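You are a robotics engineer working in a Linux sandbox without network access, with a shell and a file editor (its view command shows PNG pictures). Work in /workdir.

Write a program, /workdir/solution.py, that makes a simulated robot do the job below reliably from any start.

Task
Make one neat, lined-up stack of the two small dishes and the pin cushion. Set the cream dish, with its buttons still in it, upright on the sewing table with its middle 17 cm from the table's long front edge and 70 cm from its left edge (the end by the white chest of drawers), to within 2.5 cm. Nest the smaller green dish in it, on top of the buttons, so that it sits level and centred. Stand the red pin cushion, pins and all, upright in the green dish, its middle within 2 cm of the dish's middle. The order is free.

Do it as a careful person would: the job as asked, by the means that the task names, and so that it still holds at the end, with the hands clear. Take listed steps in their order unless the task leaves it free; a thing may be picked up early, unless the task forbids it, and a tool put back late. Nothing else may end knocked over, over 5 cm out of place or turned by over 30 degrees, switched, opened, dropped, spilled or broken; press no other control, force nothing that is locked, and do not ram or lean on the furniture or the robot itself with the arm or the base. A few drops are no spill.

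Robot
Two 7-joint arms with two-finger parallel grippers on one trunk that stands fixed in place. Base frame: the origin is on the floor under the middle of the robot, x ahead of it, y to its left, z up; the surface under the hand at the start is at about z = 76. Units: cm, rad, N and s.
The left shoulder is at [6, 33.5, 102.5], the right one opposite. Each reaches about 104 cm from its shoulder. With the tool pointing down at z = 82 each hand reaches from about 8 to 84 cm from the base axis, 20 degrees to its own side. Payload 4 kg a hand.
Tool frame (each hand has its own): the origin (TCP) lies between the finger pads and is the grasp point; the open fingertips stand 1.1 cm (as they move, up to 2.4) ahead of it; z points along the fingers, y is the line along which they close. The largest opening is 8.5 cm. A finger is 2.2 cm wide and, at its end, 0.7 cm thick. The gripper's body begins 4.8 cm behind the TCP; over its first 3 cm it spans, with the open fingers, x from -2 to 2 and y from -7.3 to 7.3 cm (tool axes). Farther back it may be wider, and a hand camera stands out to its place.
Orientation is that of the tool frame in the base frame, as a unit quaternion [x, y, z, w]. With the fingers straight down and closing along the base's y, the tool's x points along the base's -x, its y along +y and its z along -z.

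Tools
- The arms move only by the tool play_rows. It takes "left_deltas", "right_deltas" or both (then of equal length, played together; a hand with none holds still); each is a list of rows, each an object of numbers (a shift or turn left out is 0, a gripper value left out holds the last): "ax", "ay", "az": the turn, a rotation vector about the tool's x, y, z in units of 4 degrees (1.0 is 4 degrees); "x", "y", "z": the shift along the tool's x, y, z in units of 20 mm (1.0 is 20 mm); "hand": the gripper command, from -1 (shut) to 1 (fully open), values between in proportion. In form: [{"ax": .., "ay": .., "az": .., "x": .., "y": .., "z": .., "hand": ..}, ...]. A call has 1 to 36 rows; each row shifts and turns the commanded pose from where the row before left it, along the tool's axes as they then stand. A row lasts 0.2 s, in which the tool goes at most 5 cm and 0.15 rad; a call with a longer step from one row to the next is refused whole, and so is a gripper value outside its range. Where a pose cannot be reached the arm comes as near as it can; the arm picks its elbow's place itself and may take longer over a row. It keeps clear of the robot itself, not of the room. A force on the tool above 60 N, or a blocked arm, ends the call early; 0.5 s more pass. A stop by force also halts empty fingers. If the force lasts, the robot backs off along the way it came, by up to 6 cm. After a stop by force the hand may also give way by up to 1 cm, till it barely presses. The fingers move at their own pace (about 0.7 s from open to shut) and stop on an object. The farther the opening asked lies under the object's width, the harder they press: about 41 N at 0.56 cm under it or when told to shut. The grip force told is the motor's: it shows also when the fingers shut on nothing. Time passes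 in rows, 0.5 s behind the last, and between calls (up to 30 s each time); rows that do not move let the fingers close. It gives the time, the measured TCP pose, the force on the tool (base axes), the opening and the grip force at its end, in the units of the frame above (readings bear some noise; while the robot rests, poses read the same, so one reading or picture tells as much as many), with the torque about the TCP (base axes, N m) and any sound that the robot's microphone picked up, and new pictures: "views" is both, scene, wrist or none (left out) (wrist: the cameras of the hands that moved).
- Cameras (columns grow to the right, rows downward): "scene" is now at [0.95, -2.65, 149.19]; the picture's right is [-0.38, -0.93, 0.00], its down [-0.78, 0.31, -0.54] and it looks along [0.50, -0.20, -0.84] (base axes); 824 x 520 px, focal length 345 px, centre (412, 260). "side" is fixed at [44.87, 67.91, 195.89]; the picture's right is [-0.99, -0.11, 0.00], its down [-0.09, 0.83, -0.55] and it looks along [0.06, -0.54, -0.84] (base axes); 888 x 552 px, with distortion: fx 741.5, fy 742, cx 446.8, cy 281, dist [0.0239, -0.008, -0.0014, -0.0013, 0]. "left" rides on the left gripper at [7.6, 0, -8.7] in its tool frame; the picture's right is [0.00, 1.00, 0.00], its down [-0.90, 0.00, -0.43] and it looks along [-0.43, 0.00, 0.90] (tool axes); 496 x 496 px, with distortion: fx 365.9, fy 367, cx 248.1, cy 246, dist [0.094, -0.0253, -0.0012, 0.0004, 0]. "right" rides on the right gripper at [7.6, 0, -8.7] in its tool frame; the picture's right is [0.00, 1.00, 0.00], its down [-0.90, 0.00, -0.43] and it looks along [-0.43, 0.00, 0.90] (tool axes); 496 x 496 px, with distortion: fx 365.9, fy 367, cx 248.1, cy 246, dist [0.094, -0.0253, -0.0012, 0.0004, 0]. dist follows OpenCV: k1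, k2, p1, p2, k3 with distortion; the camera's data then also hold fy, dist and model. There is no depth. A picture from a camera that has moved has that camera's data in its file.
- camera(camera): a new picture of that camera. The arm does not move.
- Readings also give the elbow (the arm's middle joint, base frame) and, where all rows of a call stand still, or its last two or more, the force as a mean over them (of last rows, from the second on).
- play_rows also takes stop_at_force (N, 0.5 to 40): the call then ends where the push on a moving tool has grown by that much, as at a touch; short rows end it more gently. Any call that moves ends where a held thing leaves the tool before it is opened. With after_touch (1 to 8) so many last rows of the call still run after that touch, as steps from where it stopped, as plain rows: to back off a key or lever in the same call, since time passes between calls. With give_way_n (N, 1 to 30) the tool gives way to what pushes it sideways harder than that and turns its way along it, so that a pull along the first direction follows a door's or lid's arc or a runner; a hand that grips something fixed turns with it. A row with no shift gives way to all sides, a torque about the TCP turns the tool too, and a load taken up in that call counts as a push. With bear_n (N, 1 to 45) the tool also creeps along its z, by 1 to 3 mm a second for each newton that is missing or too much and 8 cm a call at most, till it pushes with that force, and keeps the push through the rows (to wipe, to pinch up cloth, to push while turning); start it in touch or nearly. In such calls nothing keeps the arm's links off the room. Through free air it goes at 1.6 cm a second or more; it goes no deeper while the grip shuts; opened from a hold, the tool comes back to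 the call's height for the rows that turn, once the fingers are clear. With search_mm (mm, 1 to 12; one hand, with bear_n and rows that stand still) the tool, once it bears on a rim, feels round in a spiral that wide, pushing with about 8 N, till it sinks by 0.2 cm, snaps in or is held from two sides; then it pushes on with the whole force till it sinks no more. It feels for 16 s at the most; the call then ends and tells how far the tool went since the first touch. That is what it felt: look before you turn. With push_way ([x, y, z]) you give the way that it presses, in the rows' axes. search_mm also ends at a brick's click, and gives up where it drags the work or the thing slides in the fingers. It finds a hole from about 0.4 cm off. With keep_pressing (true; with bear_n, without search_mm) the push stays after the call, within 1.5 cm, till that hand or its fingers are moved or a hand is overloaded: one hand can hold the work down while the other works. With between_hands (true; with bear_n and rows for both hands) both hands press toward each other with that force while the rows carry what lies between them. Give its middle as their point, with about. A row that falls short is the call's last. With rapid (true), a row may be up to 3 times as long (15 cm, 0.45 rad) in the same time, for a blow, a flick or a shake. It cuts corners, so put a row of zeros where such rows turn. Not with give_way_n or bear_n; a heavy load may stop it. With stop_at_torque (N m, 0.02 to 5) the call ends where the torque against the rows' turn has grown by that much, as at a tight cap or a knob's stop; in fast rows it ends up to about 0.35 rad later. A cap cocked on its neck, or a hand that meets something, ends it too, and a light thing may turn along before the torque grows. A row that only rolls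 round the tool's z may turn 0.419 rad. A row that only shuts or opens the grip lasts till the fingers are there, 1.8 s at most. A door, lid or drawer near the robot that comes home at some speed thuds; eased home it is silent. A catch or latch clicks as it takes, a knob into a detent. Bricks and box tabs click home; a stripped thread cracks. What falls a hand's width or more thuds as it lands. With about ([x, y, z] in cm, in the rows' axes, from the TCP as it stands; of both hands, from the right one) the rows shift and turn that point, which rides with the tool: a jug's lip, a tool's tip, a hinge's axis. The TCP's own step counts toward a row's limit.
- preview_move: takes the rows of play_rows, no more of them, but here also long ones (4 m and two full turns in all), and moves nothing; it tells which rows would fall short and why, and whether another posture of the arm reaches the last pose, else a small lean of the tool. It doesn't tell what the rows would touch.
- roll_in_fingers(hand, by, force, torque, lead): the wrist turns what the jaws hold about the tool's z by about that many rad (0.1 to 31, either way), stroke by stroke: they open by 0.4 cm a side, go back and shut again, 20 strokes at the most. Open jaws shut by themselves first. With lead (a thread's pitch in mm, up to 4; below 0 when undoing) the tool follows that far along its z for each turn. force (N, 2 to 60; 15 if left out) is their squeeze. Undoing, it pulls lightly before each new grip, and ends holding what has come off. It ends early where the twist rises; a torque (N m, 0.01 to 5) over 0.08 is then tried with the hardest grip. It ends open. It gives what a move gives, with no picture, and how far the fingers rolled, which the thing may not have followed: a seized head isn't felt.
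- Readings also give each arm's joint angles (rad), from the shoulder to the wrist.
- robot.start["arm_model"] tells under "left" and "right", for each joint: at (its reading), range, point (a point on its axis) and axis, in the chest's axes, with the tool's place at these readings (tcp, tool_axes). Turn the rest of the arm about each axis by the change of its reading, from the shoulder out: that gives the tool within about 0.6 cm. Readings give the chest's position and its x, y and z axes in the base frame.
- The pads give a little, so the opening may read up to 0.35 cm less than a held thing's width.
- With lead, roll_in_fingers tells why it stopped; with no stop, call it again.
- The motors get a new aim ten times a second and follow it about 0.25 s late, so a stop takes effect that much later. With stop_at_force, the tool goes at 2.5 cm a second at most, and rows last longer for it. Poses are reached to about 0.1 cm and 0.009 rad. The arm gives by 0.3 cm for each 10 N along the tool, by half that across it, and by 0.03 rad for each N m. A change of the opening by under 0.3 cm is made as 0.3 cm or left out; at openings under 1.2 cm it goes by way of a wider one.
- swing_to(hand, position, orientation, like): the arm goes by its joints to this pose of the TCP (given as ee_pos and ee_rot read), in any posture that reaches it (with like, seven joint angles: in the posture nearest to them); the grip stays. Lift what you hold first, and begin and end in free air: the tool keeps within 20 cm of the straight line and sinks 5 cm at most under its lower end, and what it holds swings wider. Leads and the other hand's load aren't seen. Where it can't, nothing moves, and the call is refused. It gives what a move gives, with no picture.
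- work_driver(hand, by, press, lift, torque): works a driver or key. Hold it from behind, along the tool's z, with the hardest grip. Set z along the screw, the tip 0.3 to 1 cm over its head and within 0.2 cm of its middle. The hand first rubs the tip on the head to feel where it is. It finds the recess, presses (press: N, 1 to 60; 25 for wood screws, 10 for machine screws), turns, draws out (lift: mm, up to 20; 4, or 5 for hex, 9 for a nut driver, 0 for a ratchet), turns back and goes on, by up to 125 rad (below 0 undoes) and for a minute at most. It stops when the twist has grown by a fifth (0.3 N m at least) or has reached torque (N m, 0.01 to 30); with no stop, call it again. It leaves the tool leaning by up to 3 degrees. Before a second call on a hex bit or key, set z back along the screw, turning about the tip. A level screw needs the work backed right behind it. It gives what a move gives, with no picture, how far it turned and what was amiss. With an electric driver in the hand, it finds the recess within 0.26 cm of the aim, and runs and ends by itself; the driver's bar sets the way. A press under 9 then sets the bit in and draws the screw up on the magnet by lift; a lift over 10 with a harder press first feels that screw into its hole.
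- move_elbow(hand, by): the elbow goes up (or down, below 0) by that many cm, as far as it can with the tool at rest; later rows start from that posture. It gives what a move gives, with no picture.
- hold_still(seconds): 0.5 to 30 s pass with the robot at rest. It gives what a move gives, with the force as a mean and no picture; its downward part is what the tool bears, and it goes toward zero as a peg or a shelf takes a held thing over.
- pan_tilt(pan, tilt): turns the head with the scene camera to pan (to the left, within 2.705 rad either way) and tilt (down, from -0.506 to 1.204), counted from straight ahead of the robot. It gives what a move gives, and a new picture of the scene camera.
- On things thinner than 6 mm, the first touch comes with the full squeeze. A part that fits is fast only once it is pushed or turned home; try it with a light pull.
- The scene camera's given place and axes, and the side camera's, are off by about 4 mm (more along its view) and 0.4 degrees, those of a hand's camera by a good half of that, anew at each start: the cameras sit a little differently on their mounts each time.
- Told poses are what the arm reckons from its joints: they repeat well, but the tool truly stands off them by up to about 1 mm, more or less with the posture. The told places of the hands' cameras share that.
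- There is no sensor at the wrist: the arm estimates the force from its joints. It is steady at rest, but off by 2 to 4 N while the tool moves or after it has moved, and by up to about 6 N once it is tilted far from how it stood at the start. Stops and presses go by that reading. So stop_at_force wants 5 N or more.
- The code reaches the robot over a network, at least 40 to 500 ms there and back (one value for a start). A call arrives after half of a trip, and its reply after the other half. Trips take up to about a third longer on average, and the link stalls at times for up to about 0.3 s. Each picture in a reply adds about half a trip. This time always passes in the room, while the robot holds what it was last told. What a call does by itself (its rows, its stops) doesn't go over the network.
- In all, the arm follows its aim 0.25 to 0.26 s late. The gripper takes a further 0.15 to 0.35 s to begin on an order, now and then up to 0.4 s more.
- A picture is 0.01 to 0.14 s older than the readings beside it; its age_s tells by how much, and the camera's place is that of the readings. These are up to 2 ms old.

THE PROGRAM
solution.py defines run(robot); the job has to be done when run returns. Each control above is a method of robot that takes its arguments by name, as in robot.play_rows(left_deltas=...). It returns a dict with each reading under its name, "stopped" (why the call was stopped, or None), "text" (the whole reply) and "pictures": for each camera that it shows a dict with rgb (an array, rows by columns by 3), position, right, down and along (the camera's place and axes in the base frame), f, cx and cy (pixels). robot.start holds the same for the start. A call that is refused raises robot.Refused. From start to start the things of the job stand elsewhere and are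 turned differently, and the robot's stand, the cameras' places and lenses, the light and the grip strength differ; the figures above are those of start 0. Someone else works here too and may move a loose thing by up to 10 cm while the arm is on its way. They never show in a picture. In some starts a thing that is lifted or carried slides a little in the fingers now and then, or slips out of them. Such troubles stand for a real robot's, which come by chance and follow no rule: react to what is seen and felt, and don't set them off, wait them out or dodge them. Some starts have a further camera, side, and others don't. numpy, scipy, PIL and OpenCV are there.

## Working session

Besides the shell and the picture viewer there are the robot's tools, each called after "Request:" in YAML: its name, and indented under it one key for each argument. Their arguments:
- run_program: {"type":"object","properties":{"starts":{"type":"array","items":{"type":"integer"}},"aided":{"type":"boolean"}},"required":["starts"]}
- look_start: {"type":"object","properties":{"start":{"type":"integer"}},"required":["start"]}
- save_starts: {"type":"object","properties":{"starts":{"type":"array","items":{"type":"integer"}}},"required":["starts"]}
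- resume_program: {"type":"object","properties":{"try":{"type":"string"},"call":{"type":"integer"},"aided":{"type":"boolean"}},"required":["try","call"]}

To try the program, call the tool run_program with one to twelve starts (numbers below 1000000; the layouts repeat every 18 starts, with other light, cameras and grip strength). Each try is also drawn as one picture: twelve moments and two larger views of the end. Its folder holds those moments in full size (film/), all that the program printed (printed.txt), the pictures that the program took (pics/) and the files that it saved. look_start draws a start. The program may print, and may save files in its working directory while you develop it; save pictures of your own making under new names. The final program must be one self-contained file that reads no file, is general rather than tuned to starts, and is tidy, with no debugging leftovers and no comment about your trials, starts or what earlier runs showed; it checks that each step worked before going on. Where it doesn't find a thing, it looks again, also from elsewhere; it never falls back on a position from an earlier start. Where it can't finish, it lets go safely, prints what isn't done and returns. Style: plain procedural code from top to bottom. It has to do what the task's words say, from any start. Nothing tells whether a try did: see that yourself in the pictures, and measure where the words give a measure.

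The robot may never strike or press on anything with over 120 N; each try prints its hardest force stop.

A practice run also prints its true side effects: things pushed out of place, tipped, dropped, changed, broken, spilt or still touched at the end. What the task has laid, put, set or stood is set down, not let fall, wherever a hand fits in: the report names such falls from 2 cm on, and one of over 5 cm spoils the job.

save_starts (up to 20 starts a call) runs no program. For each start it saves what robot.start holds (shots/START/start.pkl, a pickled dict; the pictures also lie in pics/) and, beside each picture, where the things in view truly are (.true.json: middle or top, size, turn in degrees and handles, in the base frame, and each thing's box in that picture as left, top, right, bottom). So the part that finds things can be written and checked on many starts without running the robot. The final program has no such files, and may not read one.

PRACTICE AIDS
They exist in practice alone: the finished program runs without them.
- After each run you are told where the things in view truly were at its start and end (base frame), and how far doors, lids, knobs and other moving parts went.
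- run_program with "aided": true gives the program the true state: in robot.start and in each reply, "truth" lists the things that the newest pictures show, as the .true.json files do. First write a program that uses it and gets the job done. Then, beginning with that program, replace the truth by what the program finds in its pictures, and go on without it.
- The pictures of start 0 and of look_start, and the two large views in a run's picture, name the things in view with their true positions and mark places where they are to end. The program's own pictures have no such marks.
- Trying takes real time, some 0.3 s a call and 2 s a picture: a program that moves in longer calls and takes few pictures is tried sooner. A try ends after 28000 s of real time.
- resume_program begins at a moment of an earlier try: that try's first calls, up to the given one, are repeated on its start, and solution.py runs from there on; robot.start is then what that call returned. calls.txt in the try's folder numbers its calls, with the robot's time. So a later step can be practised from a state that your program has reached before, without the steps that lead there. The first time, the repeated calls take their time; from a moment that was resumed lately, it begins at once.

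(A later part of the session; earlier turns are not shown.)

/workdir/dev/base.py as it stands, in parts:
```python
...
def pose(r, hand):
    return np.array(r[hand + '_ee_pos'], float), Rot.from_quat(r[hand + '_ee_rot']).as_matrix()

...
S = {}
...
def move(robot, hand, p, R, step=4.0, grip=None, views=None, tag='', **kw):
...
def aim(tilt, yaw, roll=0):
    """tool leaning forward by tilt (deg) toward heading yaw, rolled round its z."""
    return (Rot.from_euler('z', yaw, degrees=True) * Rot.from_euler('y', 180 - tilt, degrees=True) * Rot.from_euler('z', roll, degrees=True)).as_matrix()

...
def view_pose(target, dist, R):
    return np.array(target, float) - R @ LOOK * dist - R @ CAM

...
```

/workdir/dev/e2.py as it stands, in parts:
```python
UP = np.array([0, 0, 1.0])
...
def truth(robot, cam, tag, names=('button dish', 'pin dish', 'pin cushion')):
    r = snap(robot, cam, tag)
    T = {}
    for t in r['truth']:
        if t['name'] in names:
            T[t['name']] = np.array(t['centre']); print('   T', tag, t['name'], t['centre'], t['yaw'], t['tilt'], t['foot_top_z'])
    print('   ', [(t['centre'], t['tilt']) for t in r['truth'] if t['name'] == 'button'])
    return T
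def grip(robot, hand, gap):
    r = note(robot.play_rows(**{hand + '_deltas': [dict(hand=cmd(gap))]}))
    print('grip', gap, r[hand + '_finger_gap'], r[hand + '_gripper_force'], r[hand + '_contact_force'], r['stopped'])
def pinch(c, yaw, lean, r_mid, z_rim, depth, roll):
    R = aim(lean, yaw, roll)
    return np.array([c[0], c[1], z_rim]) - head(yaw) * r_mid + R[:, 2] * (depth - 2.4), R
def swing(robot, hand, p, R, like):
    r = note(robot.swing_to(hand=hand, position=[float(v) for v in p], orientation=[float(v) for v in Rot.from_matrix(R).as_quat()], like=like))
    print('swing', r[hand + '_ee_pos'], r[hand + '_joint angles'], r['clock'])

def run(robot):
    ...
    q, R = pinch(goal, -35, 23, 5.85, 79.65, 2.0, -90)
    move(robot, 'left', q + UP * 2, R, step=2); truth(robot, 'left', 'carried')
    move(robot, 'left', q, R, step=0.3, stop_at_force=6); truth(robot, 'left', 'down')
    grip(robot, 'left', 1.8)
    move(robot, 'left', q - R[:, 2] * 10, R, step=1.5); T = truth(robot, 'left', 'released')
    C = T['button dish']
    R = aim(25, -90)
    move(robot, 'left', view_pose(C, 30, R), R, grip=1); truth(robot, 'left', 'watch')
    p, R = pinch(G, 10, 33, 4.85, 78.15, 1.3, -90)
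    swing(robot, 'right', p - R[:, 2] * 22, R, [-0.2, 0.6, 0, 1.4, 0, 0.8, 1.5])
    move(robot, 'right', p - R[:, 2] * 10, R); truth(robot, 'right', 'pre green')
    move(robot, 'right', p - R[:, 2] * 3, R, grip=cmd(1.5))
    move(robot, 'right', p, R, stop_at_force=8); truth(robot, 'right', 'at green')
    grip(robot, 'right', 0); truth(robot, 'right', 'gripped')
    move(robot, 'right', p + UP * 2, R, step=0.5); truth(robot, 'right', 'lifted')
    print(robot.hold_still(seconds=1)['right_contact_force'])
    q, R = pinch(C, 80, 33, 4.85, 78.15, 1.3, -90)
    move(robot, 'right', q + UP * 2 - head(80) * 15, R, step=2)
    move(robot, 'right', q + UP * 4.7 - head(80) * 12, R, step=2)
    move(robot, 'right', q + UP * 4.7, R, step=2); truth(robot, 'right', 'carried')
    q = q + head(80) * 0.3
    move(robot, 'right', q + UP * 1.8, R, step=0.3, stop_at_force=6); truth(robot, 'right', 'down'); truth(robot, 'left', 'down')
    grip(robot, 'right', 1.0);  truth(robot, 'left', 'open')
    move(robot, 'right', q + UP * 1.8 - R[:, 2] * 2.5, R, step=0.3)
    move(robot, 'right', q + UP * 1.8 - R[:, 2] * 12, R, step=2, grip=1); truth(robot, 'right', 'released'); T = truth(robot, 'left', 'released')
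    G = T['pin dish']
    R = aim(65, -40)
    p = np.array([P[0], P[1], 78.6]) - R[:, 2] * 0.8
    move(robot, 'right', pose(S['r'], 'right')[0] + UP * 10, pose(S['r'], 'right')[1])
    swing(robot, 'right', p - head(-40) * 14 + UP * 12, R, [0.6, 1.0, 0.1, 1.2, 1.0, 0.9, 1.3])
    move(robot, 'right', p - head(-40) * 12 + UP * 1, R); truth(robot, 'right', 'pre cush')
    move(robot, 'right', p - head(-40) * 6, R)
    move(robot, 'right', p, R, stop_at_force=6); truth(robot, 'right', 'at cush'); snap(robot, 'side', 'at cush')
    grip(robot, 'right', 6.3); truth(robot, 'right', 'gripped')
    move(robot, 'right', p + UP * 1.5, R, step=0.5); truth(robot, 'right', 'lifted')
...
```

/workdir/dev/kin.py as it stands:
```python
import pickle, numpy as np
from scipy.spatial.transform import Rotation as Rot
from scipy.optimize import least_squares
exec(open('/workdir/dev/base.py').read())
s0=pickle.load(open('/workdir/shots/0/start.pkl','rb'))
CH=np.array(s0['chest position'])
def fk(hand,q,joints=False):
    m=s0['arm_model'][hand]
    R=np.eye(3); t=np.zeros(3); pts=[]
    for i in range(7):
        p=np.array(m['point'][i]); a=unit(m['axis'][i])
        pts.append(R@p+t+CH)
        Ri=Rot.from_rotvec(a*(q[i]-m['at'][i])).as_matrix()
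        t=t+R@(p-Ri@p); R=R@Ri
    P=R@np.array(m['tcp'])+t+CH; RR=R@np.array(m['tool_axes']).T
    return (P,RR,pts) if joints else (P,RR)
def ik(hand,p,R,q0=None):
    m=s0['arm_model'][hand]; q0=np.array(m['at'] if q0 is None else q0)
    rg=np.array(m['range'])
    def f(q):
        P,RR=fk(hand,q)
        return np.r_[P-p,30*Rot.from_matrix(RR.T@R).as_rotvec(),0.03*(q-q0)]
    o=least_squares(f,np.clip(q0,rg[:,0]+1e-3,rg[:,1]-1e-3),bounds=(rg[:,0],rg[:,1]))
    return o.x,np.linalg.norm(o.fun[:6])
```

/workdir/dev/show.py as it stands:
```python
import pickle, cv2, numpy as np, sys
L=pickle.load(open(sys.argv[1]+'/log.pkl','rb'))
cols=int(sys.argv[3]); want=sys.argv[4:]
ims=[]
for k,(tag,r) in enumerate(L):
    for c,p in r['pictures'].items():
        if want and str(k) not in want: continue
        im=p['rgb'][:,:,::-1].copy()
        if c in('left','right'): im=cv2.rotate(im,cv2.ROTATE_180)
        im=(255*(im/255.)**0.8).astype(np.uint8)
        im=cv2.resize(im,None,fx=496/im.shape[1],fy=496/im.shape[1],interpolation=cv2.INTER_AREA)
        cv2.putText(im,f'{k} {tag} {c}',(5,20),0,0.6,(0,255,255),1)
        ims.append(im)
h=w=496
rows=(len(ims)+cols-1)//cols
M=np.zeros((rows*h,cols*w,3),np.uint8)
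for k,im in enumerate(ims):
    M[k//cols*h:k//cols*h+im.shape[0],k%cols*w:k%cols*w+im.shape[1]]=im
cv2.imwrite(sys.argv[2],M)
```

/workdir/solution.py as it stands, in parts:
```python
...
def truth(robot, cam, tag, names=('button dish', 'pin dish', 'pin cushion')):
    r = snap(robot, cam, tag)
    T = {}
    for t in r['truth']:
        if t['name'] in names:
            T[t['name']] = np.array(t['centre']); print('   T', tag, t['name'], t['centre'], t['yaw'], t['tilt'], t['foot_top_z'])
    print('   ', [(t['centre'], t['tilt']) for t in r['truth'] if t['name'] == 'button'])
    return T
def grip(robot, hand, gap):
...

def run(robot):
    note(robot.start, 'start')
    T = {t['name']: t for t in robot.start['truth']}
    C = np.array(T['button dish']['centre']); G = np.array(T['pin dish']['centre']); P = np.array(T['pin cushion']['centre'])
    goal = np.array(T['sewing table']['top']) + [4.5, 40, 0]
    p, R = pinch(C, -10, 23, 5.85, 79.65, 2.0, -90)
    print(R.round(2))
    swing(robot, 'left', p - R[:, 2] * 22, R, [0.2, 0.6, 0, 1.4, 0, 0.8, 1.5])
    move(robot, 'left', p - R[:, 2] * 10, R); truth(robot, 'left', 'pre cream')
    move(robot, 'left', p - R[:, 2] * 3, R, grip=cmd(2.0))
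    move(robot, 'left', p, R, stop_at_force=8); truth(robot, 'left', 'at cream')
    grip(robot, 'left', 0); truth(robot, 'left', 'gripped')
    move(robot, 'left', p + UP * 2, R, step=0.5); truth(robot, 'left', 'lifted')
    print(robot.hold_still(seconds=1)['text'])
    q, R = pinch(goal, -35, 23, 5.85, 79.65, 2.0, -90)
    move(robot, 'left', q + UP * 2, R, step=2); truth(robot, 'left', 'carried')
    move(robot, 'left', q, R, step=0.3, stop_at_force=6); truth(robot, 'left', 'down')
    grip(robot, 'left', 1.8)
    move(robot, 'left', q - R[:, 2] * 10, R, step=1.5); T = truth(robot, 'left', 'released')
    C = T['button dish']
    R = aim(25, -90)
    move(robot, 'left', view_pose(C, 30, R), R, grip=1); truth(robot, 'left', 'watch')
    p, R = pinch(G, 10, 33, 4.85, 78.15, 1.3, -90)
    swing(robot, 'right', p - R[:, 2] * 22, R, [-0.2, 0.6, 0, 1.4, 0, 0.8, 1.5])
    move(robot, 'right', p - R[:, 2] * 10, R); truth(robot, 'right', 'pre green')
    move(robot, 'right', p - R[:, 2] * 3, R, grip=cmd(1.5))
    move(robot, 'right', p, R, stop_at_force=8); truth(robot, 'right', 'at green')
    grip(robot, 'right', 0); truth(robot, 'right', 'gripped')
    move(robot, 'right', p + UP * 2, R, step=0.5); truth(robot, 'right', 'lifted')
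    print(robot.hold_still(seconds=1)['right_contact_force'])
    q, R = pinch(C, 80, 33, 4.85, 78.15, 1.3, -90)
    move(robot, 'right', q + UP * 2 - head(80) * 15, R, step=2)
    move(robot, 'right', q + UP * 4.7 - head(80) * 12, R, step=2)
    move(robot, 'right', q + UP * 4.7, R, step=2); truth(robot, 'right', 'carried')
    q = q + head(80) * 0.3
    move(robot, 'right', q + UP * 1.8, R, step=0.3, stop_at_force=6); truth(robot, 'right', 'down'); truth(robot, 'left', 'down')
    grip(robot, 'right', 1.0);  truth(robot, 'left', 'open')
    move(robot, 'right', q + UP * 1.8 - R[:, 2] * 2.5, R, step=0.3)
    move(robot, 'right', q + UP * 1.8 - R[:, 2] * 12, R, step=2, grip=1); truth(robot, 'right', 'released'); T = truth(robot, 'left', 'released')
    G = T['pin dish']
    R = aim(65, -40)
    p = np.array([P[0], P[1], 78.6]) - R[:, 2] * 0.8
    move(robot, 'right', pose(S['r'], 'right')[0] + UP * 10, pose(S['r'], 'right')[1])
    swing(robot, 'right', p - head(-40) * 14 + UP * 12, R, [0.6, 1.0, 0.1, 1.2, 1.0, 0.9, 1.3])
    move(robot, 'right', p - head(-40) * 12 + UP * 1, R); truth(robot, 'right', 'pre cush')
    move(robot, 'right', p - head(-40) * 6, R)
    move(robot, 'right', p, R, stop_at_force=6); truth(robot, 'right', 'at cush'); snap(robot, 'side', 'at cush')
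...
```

View /workdir/v/a.png

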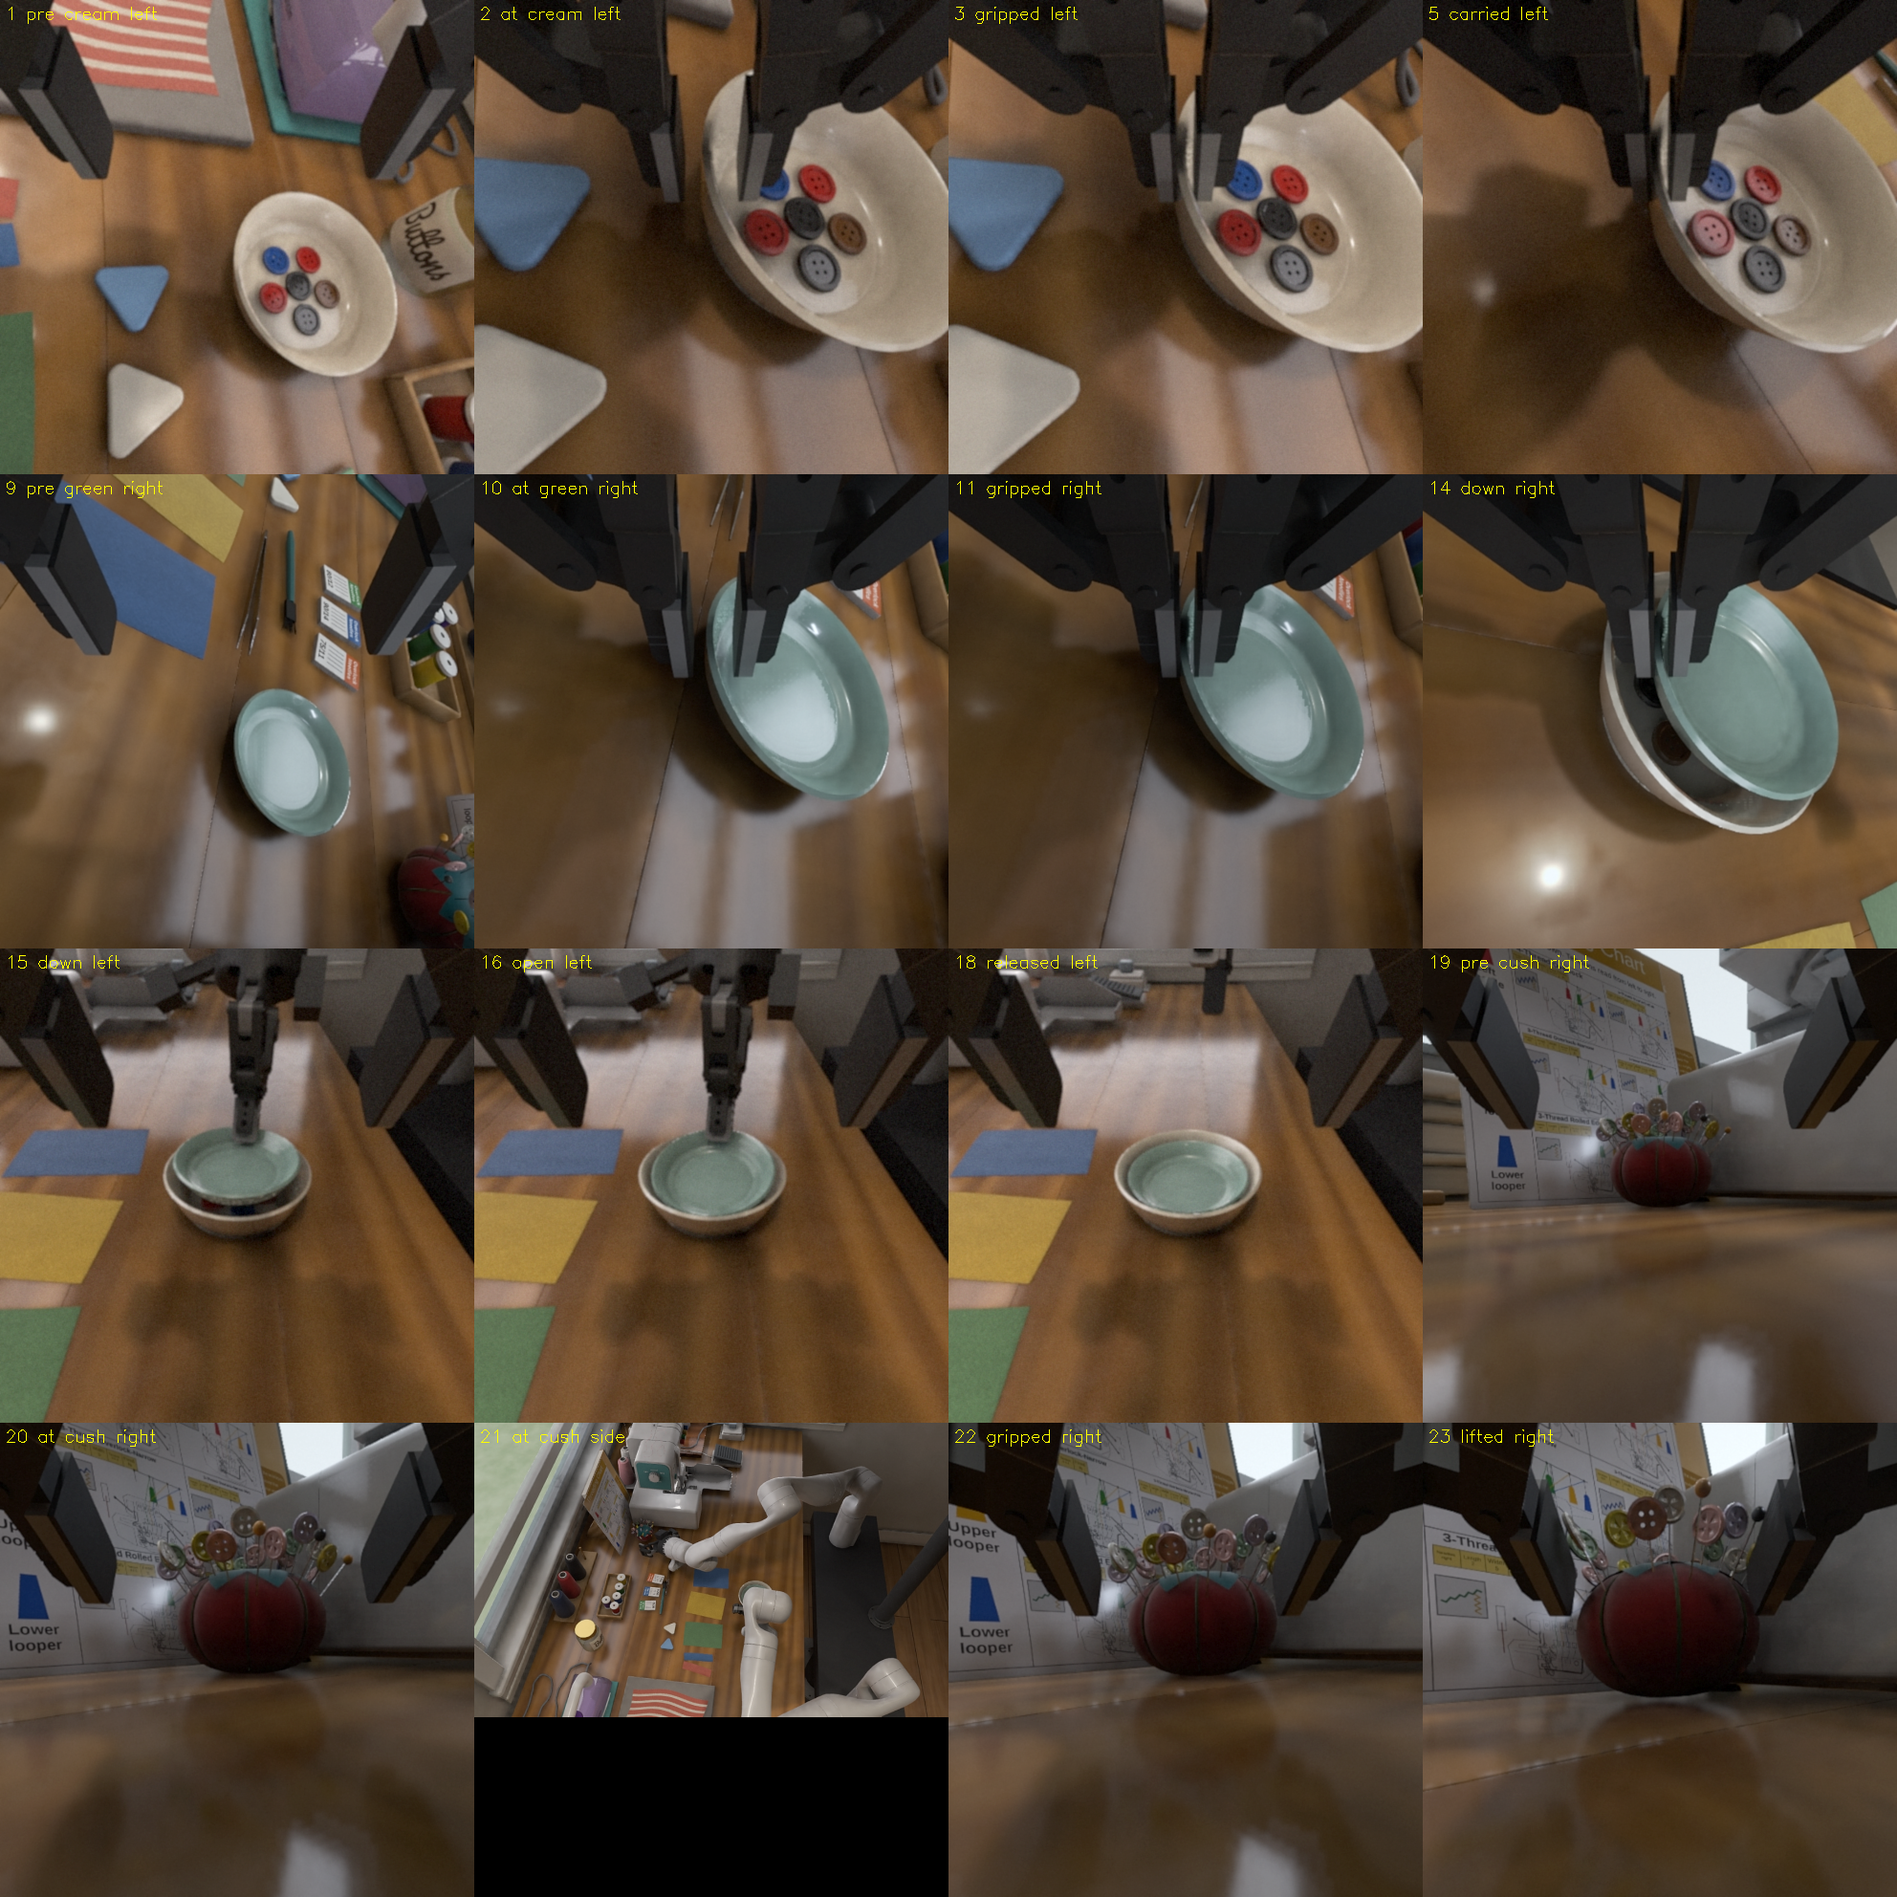

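```bash
cd /workdir
python3 -c "
exec(open('dev/kin.py').read())
def head(yaw): return np.array([np.cos(np.radians(yaw)), np.sin(np.radians(yaw)), 0])
for X0,Y0 in [(21,65),(21,75),(31,70)]:
  q=np.array([.6,1,.1,1.2,-2,-.9,1.3]); print(X0,Y0)
  for u,v,z,yaw in [(30,-72,100,-20),(50,-85,88,-40),(60.4,-93.5,78.6,-40),(48,-83,80,-40),(38,-72,80,-10),(35,-68,80,20),(32,-69,80,50),(29,-70,80,75),(17,-70,80,100)]:
    R=aim(62,yaw,180); p=np.array([X0+u,Y0+v,z]); q,e=ik('right',p,R,q); _,_,pts=fk('right',q,True)
    print('  ',u,v,yaw,q.round(2),round(e,2),'elbow',pts[3].round(0),'wrist',pts[5].round(0))
"
python3 - <<'E'
s=open('/workdir/dev/e2.py').read()
s=s.replace("pinch(G, 10, 33, 4.85, 78.15, 1.3, -90)","pinch(G, -10, 33, 4.85, 78.15, 1.3, 90)").replace("[-0.2, 0.6, 0, 1.4, 0, 0.8, 1.5]","[0.2, 0.5, 0, 1.6, 0, 0.6, 1.5]")
s=s.replace("pinch(C, 80, 33, 4.85, 78.15, 1.3, -90)","pinch(C, 60, 33, 4.85, 78.15, 1.3, 90)").replace("head(80)","head(60)")
s=s.replace("q + UP * 1.8","q + UP * 2.9")
a=s.index("    R = aim(65, -40)")
s=s[:a]+'''    move(robot, 'right', pose(S['r'], 'right')[0] + UP * 12, pose(S['r'], 'right')[1])
    move(robot, 'left', [35, 45, 105], aim(0, 90))
    swing(robot, 'right', goal + [15, -4, 27], aim(62, -20, 180), [0.9, 0.6, 0.1, 1.8, -1.0, -0.7, 0.6])
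    R = aim(62, -40, 180)
    p = np.array([P[0], P[1], 78.7]) - R[:, 2] * 0.6
    move(robot, 'right', p - head(-40) * 14 + UP * 8, R); truth(robot, 'right', 'far cush')
    move(robot, 'right', p - head(-40) * 8 + UP * 1, R); truth(robot, 'right', 'pre cush', ('pin cushion', 'button pin', 'glass-head pin'))
    move(robot, 'right', p - head(-40) * 6, R)
    move(robot, 'right', p, R, stop_at_force=6); truth(robot, 'right', 'at cush')
    grip(robot, 'right', 6.2); truth(robot, 'right', 'gripped', ('pin cushion', 'button pin', 'glass-head pin'))
    move(robot, 'right', p + UP * 1.7, R, step=0.5); truth(robot, 'right', 'lifted')
    move(robot, 'right', p + UP * 1.7 - head(-40) * 14, R, step=1.5)
    for at, yaw in [(goal + [21, -2, 0], -10), (goal + [18, 2, 0], 20), (goal + [15, 1, 0], 50), (goal + [12, 0, 0], 75)]:
        R = aim(62, yaw, 180)
        move(robot, 'right', np.array([at[0], at[1], 80.4]) - R[:, 2] * 0.6, R, step=2)
    move(robot, 'right', np.array([at[0], at[1], 83.4]) - R[:, 2] * 0.6, R, step=2)
    R = aim(62, 95, 180)
    q = np.array([G[0], G[1], 78.7]) - R[:, 2] * 0.6
    move(robot, 'right', q + UP * 4.7, R, step=2); truth(robot, 'right', 'carried')
    move(robot, 'right', q + UP * 1.5, R, step=0.3, stop_at_force=6); truth(robot, 'right', 'down')
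    grip(robot, 'right', 7.4); truth(robot, 'right', 'open')
    p = pose(S['r'], 'right')[0]
    move(robot, 'right', p - R[:, 2] * 6, R, step=0.5)
    move(robot, 'right', p - R[:, 2] * 9 + UP * 3, R, step=2, grip=1); truth(robot, 'right', 'released', ('button dish', 'pin dish', 'pin cushion', 'button pin', 'glass-head pin'))
'''
open('/workdir/dev/e3.py','w').write(s)
E
cat dev/base.py dev/e3.py > solution.py
```

```text
21 65
   30 -72 -20 [ 1.04  0.52 -0.04  1.95 -1.77 -1.12  0.76] 0.0 elbow [ 17. -15. 139.] wrist [ 25.   2. 115.]
   50 -85 -40 [ 0.66  0.94  0.1   1.53 -1.75 -0.97  0.78] 0.0 elbow [ 33. -12. 127.] wrist [ 50.  -2. 103.]
   60.4 -93.5 -40 [ 0.47  1.2   0.16  1.28 -1.64 -0.79  0.78] 0.0 elbow [ 41. -16. 118.] wrist [ 60. -11.  93.]
   48 -83 -40 [ 0.72  1.1   0.1   1.52 -1.72 -0.97  0.61] 0.0 elbow [ 35.  -9. 122.] wrist [48. -0. 95.]
   38 -72 -10 [ 0.83  0.99 -0.05  1.99 -1.12 -1.04  0.19] 0.0 elbow [ 30.  -7. 126.] wrist [32. -2. 95.]
   35 -68 20 [ 0.62  0.99 -0.1   2.26 -0.36 -1.21  0.05] 0.0 elbow [ 35. -13. 126.] wrist [ 30. -12.  95.]
   32 -69 50 [ 0.27  0.99  0.01  2.3   0.57 -1.21  0.08] 0.0 elbow [ 40. -24. 126.] wrist [ 35. -25.  95.]
   29 -70 75 [ 0.16  0.98  0.16  2.1   1.28 -1.19 -0.11] 0.0 elbow [ 41. -28. 126.] wrist [ 43. -31.  95.]
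   17 -70 100 [ 0.17  0.99  0.2   2.11  1.69 -1.25 -0.04] 0.0 elbow [ 41. -27. 126.] wrist [ 43. -32.  95.]
21 75
   30 -72 -20 [ 1.16  0.66 -0.01  1.64 -1.91 -1.22  0.91] 0.0 elbow [ 17.  -9. 136.] wrist [ 25.  12. 115.]
   50 -85 -40 [ 0.79  1.05  0.09  1.26 -1.94 -1.11  0.95] 0.0 elbow [ 32.  -8. 123.] wrist [ 50.   8. 103.]
   60.4 -93.5 -40 [ 0.59  1.28  0.14  1.05 -1.86 -0.93  0.97] 0.0 elbow [ 40. -11. 115.] wrist [60. -1. 93.]
   48 -83 -40 [ 0.84  1.19  0.1   1.23 -1.93 -1.1   0.82] 0.0 elbow [ 33.  -4. 118.] wrist [48. 10. 95.]
   38 -72 -10 [ 1.01  1.04  0.01  1.71 -1.41 -0.96  0.44] 0.0 elbow [ 26.  -3. 124.] wrist [32.  8. 95.]
   35 -68 20 [ 0.81  0.99 -0.12  2.02 -0.61 -1.03  0.18] 0.0 elbow [ 31.  -8. 125.] wrist [30. -2. 95.]
   32 -69 50 [ 0.44  0.99 -0.14  2.17  0.29 -1.06  0.13] 0.0 elbow [ 38. -19. 126.] wrist [ 35. -15.  95.]
   29 -70 75 [ 0.26  0.99 -0.06  2.04  1.07 -0.98 -0.09] 0.0 elbow [ 40. -24. 126.] wrist [ 43. -21.  95.]
   17 -70 100 [ 0.28  0.98 -0.02  2.05  1.52 -1.06 -0.12] 0.0 elbow [ 40. -24. 126.] wrist [ 43. -22.  95.]
31 70
   30 -72 -20 [ 0.97  0.67  0.05  1.62 -1.81 -1.03  0.98] 0.0 elbow [ 21. -12. 135.] wrist [ 35.   7. 115.]
   50 -85 -40 [ 0.61  1.15  0.08  1.   -1.93 -1.04  1.15] 0.0 elbow [ 38. -11. 120.] wrist [ 60.   3. 103.]
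   60.4 -93.5 -40 [ 0.41  1.46  0.07  0.58 -1.94 -0.94  1.33] 0.0 elbow [ 44. -17. 107.] wrist [70. -6. 93.]
   48 -83 -40 [ 0.67  1.27  0.1   1.01 -1.91 -1.03  1.01] 0.0 elbow [ 38.  -9. 115.] wrist [58.  5. 95.]
   38 -72 -10 [ 0.76  1.07 -0.03  1.62 -1.23 -0.89  0.5 ] 0.0 elbow [ 33.  -8. 123.] wrist [42.  3. 95.]
   35 -68 20 [ 0.49  1.02 -0.21  1.9  -0.39 -0.92  0.29] 0.0 elbow [ 38. -17. 125.] wrist [40. -7. 95.]
   32 -69 50 [ 0.07  1.04 -0.35  1.94  0.53 -0.76  0.19] 0.0 elbow [ 42. -31. 124.] wrist [ 45. -20.  95.]
   29 -70 75 [ 0.04  1.05 -0.15  1.74  1.44 -0.86 -0.39] 0.0 elbow [ 42. -32. 124.] wrist [ 53. -26.  95.]
   17 -70 100 [ 0.07  1.04 -0.09  1.75  1.84 -1.07 -0.41] 0.0 elbow [ 42. -31. 124.] wrist [ 53. -27.  95.]
```

```bash
cd /workdir; python3 - <<'E'
s=open('/workdir/dev/e3.py').read()
s=s.replace("""    R = aim(25, -90)
    move(robot, 'left', view_pose(C, 30, R), R, grip=1); truth(robot, 'left', 'watch')
""","""    move(robot, 'left', [35, 45, 105], aim(0, 90), grip=1)
""").replace("""    move(robot, 'left', [35, 45, 105], aim(0, 90))
""","").replace("; truth(robot, 'left', 'down')","").replace("grip(robot, 'right', 1.0);  truth(robot, 'left', 'open')","grip(robot, 'right', 1.0);  truth(robot, 'right', 'open')").replace("truth(robot, 'right', 'released'); T = truth(robot, 'left', 'released')","T = truth(robot, 'right', 'released')")
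s=s.replace("[0.9, 0.6, 0.1, 1.8, -1.0, -0.7, 0.6]","[1.0, 0.6, 0.0, 1.8, -1.8, -1.1, 0.9]")
s=s.replace("""            T[t['name']] = np.array(t['centre']); print('   T', tag, t['name'], t['centre'], t['yaw'], t['tilt'], t['foot_top_z'])
    print('   ', [(t['centre'], t['tilt']) for t in r['truth'] if t['name'] == 'button'])
""","""            T[t['name']] = np.array(t['centre']); k = (t['name'], str(t['centre']), t['tilt'])
            if k not in S: S[k] = 1; print('   T', tag, t['name'], t['centre'], t['yaw'], t['tilt'])
""")
open('/workdir/dev/e3.py','w').write(s)
E
grep -n "move(robot, 'left', q," dev/e3.py; cat dev/base.py dev/e3.py > solution.py; echo 'print(" " * 3000)' >/dev/null; sed -i 's/^def run(robot):/def run(robot):\n    run2(robot); print("." * 1500)\ndef run2(robot):/' solution.py
```

```text
38:    move(robot, 'left', q, R, step=0.3, stop_at_force=6)
```

Request:
run_program:
  starts: [5]
  aided: true

```text
start 5: the program ran to its end; ended at 128 s after 68 calls; force stops 0; side effects: none; picture: runs/005_start5/film.png
truly, at the start (base frame, cm): button dish middle [86.0, 19.0, 77.8], turned -90.0 degrees; sewing table top [43.5, -40.0, 76.0], turned -90.0 degrees; pin dish middle [77.6, -17.0, 77.1], turned 57.0 degrees; pin cushion middle [91.4, -23.5, 78.3], turned -90.0 degrees; woven swatch middle [64.0, -8.1, 76.1], its own corners [[57.4, -4.1, 76.1], [58.0, -12.6, 76.1], [70.5, -12.0, 76.1], [69.9, -3.6, 76.1]], 100% lying open; woven swatch middle [64.5, 3.4, 76.1], its own corners [[58.6, 8.3, 76.1], [57.9, -0.1, 76.1], [70.3, -1.5, 76.1], [71.0, 6.9, 76.1]], 100% lying open
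truly, at the end (base frame, cm): button dish middle [47.9, 0.0, 77.8], turned -116.0 degrees; sewing table top [43.5, -40.0, 76.0], turned -90.0 degrees; pin dish middle [47.7, 0.0, 78.2], turned 125.0 degrees; pin cushion middle [47.7, 0.1, 80.0], turned 46.0 degrees; glass-head pin middle [48.2, -3.3, 81.2], turned 33.0 degrees; button pin middle [47.7, -1.8, 82.2], turned 7.0 degrees; button pin middle [47.1, -2.6, 81.3], turned -7.0 degrees; button pin middle [48.5, -2.2, 81.3], turned -39.0 degrees; glass-head pin middle [49.8, -2.4, 81.6], turned 47.0 degrees; button pin middle [46.5, -1.8, 81.5], turned 25.0 degrees; button pin middle [49.5, -1.3, 82.1], turned 33.0 degrees; button pin middle [46.7, -0.7, 82.3], turned 55.0 degrees; button pin middle [45.7, -1.9, 80.8], turned 89.0 degrees; button pin middle [45.3, -1.0, 81.4], turned 41.0 degrees; button pin middle [49.1, 0.0, 81.9], turned 35.0 degrees; button pin middle [50.1, -0.7, 81.2], turned 56.0 degrees
truly, parts that move: tweezer leg turns from 0 (shut) to 5 (open) degrees: -0 at the start, -0 to -0 on the way, -0 at the end; foot pressure dial turns from -60 (shut) to 60 (open) degrees: -0 at the start, -0 to -0 on the way, -0 at the end
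5.0 0
grip 7.4 7.39 0.0 [5.8, 3.1, 0.9] None
 right to [48.23 -5.81 83.52] err [-0.01  0.02 -0.21] rot 0.39 F [4.1, 4.6, 0.3] gap 7.39 0.1 None q [0.019, 0.932, 0.03, 1.857, 1.822, -1.161, -0.384] t 126.2
 right to [48.46 -8.45 87.93] err [-0.02 -0.02 -0.06] rot 0.18 F [4.7, 3.2, -0.3] gap 8.47 0.1 None q [-0.026, 0.836, 0.054, 1.857, 1.901, -1.232, -0.464] t 127.5
   T released glass-head pin [48.2, -3.3, 81.2] 33.0 39
   T released button pin [47.7, -1.8, 82.2] 7.0 20
   T released button pin [47.1, -2.6, 81.3] -7.0 34
   T released button pin [48.5, -2.2, 81.3] -39.0 29
   T released glass-head pin [49.8, -2.4, 81.6] 47.0 36
   T released button pin [46.5, -1.8, 81.5] 25.0 27
   T released button pin [49.5, -1.3, 82.1] 33.0 24
   T released button pin [46.7, -0.7, 82.3] 55.0 14
   T released button pin [45.7, -1.9, 80.8] 89.0 37
   T released button pin [45.3, -1.0, 81.4] 41.0 31
   T released button pin [49.1, 0.0, 81.9] 35.0 17
   T released button pin [50.1, -0.7, 81.2] 56.0 32
.........................................................................................................................................................................................................................................................................................................................................................................................................................................................................................................................................................................................................................................................................................................................................................................................................................................................................................................................................................................................................................................................................................................................................................................................................................................................................................................................................................................................................................................................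...................................................................................................
```

```bash
cd /workdir; grep -v "^\(left_\|right_\|chest\|head\|clock\|\.\.\)" runs/005_start5/printed.txt | sed 's/ q \[.*\] t / t /' | tail -n +28 | grep -v "released .* pin \[" | cut -c1-150; python3 -c "
import pickle
print([(k,t) for k,(t,r) in enumerate(pickle.load(open('runs/005_start5/log.pkl','rb')))])"; python3 dev/show.py runs/005_start5 v/a.png 3 14 15 16 17 18 19 21 22 24
```

```text
 right to [ 72.23 -16.05  81.07] err [0.08 0.01 0.02] rot 0.59 F [0.3, 0.8, -1.4] gap 0.53 37.6 None t 54.4
   T lifted pin dish [77.7, -16.9, 79.1] 58.0 1
[0.1, 0.9, -1.4]
 right to [ 37.58 -17.81  81.07] err [-0.02  0.07 -0.06] rot 0.14 F [3.3, 2.2, -0.9] gap 0.53 38.0 None t 64.0
 right to [ 39.08 -15.21  83.77] err [ 0.01 -0.04  0.04] rot 0.35 F [2.6, 1.6, -0.7] gap 0.53 37.8 None t 65.3
 right to [45.08 -4.82 83.77] err [ 0.06  0.01 -0.08] rot 0.4 F [2.2, 2.3, -0.4] gap 0.53 37.8 None t 67.5
   T carried pin dish [47.8, -0.1, 81.7] 127.0 1
 right to [45.23 -4.56 81.97] err [-0.09 -0.06  0.06] rot 0.25 F [2.9, 2.0, -0.4] gap 0.53 37.1 None t 69.6
   T down pin dish [47.8, 0.1, 80.0] 127.0 1
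grip 1.0 0.99 0.2 [2.2, 1.0, 0.1] None
   T open button dish [47.9, 0.0, 77.8] -116.0 0
   T open pin dish [47.8, 0.1, 78.6] 126.0 8
 right to [44.54 -5.74 84.07] err [-0.04  0.01  0.02] rot 0.2 F [3.1, 1.9, -0.3] gap 0.99 0.1 None t 74.3
 right to [ 41.96 -10.22  92.04] err [-0.02 -0.03 -0.07] rot 0.29 F [3.0, 2.0, -0.4] gap 8.51 0.0 None t 76.2
   T released pin dish [47.7, 0.0, 78.2] 125.0 0
 right to [ 41.94 -10.25 103.97] err [ 0.04 -0.03  0.05] rot 0.16 F [2.4, 2.3, -1.6] gap 8.51 0.1 None t 77.9
swing [62.98, -4.06, 102.93] [0.955, 0.623, 0.112, 1.604, -1.852, -0.974, 1.082] 91.5
 right to [ 80.27 -14.16  86.98] err [0.14 0.1  0.11] rot 0.39 F [-1.6, 1.3, 1.9] gap 8.51 0.1 None t 93.6
 right to [ 84.87 -18.02  79.98] err [-0.05 -0.01 -0.04] rot 0.32 F [-0.2, 1.3, 2.0] gap 8.51 0.1 None t 95.3
   T pre cush glass-head pin [88.5, -21.2, 79.8] -103.0 39
   T pre cush button pin [90.0, -21.1, 79.5] -142.0 34
   T pre cush button pin [89.3, -22.4, 79.6] -175.0 30
   T pre cush glass-head pin [88.2, -23.1, 79.8] -89.0 36
   T pre cush button pin [90.1, -22.1, 80.5] -128.0 20
   T pre cush button pin [91.0, -21.3, 79.7] -111.0 27
   T pre cush button pin [91.5, -20.3, 79.5] -47.0 37
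   T pre cush button pin [89.2, -23.7, 80.4] -103.0 24
   T pre cush button pin [89.1, -24.6, 79.4] -80.0 32
   T pre cush button pin [91.6, -22.2, 80.5] -80.0 14
   T pre cush button pin [92.4, -21.0, 79.7] -94.0 31
   T pre cush button pin [90.3, -24.4, 80.2] -101.0 17
 right to [ 86.4  -19.3   78.98] err [-0.06  0.18  0.12] rot 0.14 F [-0.2, 1.7, 1.8] gap 8.51 0.1 None t 96.5
 right to [ 90.99 -23.16  78.98] err [ 0.09 -0.17 -0.11] rot 0.18 F [-0.7, 2.0, 2.3] gap 8.51 0.1 None t 99.7
grip 6.2 6.49 6.0 [-1.5, 2.6, 3.7] None
   T gripped pin cushion [91.4, -23.7, 78.3] -90.0 0
   T gripped button pin [91.9, -24.3, 79.9] -149.0 9
   T gripped button pin [89.3, -22.6, 79.6] -175.0 29
   T gripped button pin [91.0, -21.5, 79.7] -112.0 27
   T gripped button pin [90.3, -24.6, 80.2] -101.0 17
   T gripped button pin [91.6, -22.4, 80.5] -81.0 14
   T gripped button pin [92.7, -22.2, 79.8] -83.0 23
   T gripped button pin [90.1, -22.3, 80.5] -129.0 20
   T gripped button pin [93.0, -23.8, 79.9] -90.0 19
   T gripped button pin [91.4, -20.9, 79.1] -48.0 34
   T gripped button pin [90.0, -21.3, 79.5] -143.0 34
   T gripped button pin [89.2, -24.8, 79.4] -80.0 31
   T gripped button pin [89.2, -23.9, 80.4] -103.0 24
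 right to [ 90.99 -23.16  80.68] err [ 0.05 -0.01 -0.19] rot 0.32 F [-0.1, 0.8, -0.8] gap 6.49 5.7 None t 103.5
   T lifted pin cushion [91.5, -23.6, 79.8] -90.0 0
 right to [ 80.27 -14.16  80.68] err [-0.01  0.02  0.11] rot 0.21 F [-0.1, 1.4, 0.3] gap 6.49 6.2 None t 106.5
 right to [68.48 -1.91 80.68] err [-0.05 -0.06 -0.11] rot 0.15 F [1.4, 2.0, -0.9] gap 6.49 5.9 None t 109.0
 right to [65.5   1.82 80.68] err [ 0.08 -0.04  0.1 ] rot 0.31 F [3.5, 3.5, 0.0] gap 6.45 5.7 None t 110.9
 right to [62.66  0.59 80.68] err [-0.02 -0.05 -0.  ] rot 0.44 F [4.4, 2.9, -0.4] gap 6.45 5.9 None t 112.7
 right to [59.86 -0.51 80.68] err [-0.03  0.06  0.03] rot 0.39 F [4.5, 3.0, -0.2] gap 6.49 5.6 None t 114.2
 right to [59.86 -0.51 83.68] err [ 0.04  0.02 -0.  ] rot 0.31 F [3.2, 3.0, -0.6] gap 6.49 5.3 None t 115.3
 right to [47.75 -0.53 83.68] err [-0.05  0.07  0.03] rot 0.28 F [5.2, 2.8, 0.2] gap 6.49 5.7 None t 117.4
   T carried pin cushion [47.6, 0.2, 83.0] 45.0 0
 right to [47.75 -0.53 80.48] err [ 0.01 -0.01  0.21] rot 0.4 F [5.5, 2.5, 4.3] gap 6.49 6.2 None t 120.6
   T down pin dish [47.7, 0.0, 78.1] 125.0 0
   T down pin cushion [47.7, 0.1, 80.0] 45.0 0
grip 7.4 7.39 0.0 [5.8, 3.1, 0.9] None
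 right to [48.23 -5.81 83.52] err [-0.01  0.02 -0.21] rot 0.39 F [4.1, 4.6, 0.3] gap 7.39 0.1 None t 126.2
 right to [48.46 -8.45 87.93] err [-0.02 -0.02 -0.06] rot 0.18 F [4.7, 3.2, -0.3] gap 8.47 0.1 None t 127.5
[(0, 'start'), (1, 'pre cream'), (2, 'at cream'), (3, 'gripped'), (4, 'lifted'), (5, 'carried'), (6, 'released'), (7, 'pre green'), (8, 'at green'), (9, 'gripped'), (10, 'lifted'), (11, 'carried'), (12, 'down'), (13, 'open'), (14, 'released'), (15, 'far cush'), (16, 'pre cush'), (17, 'at cush'), (18, 'gripped'), (19, 'lifted'), (20, 'carried'), (21, 'down'), (22, 'open'), (23, 'released')]
```

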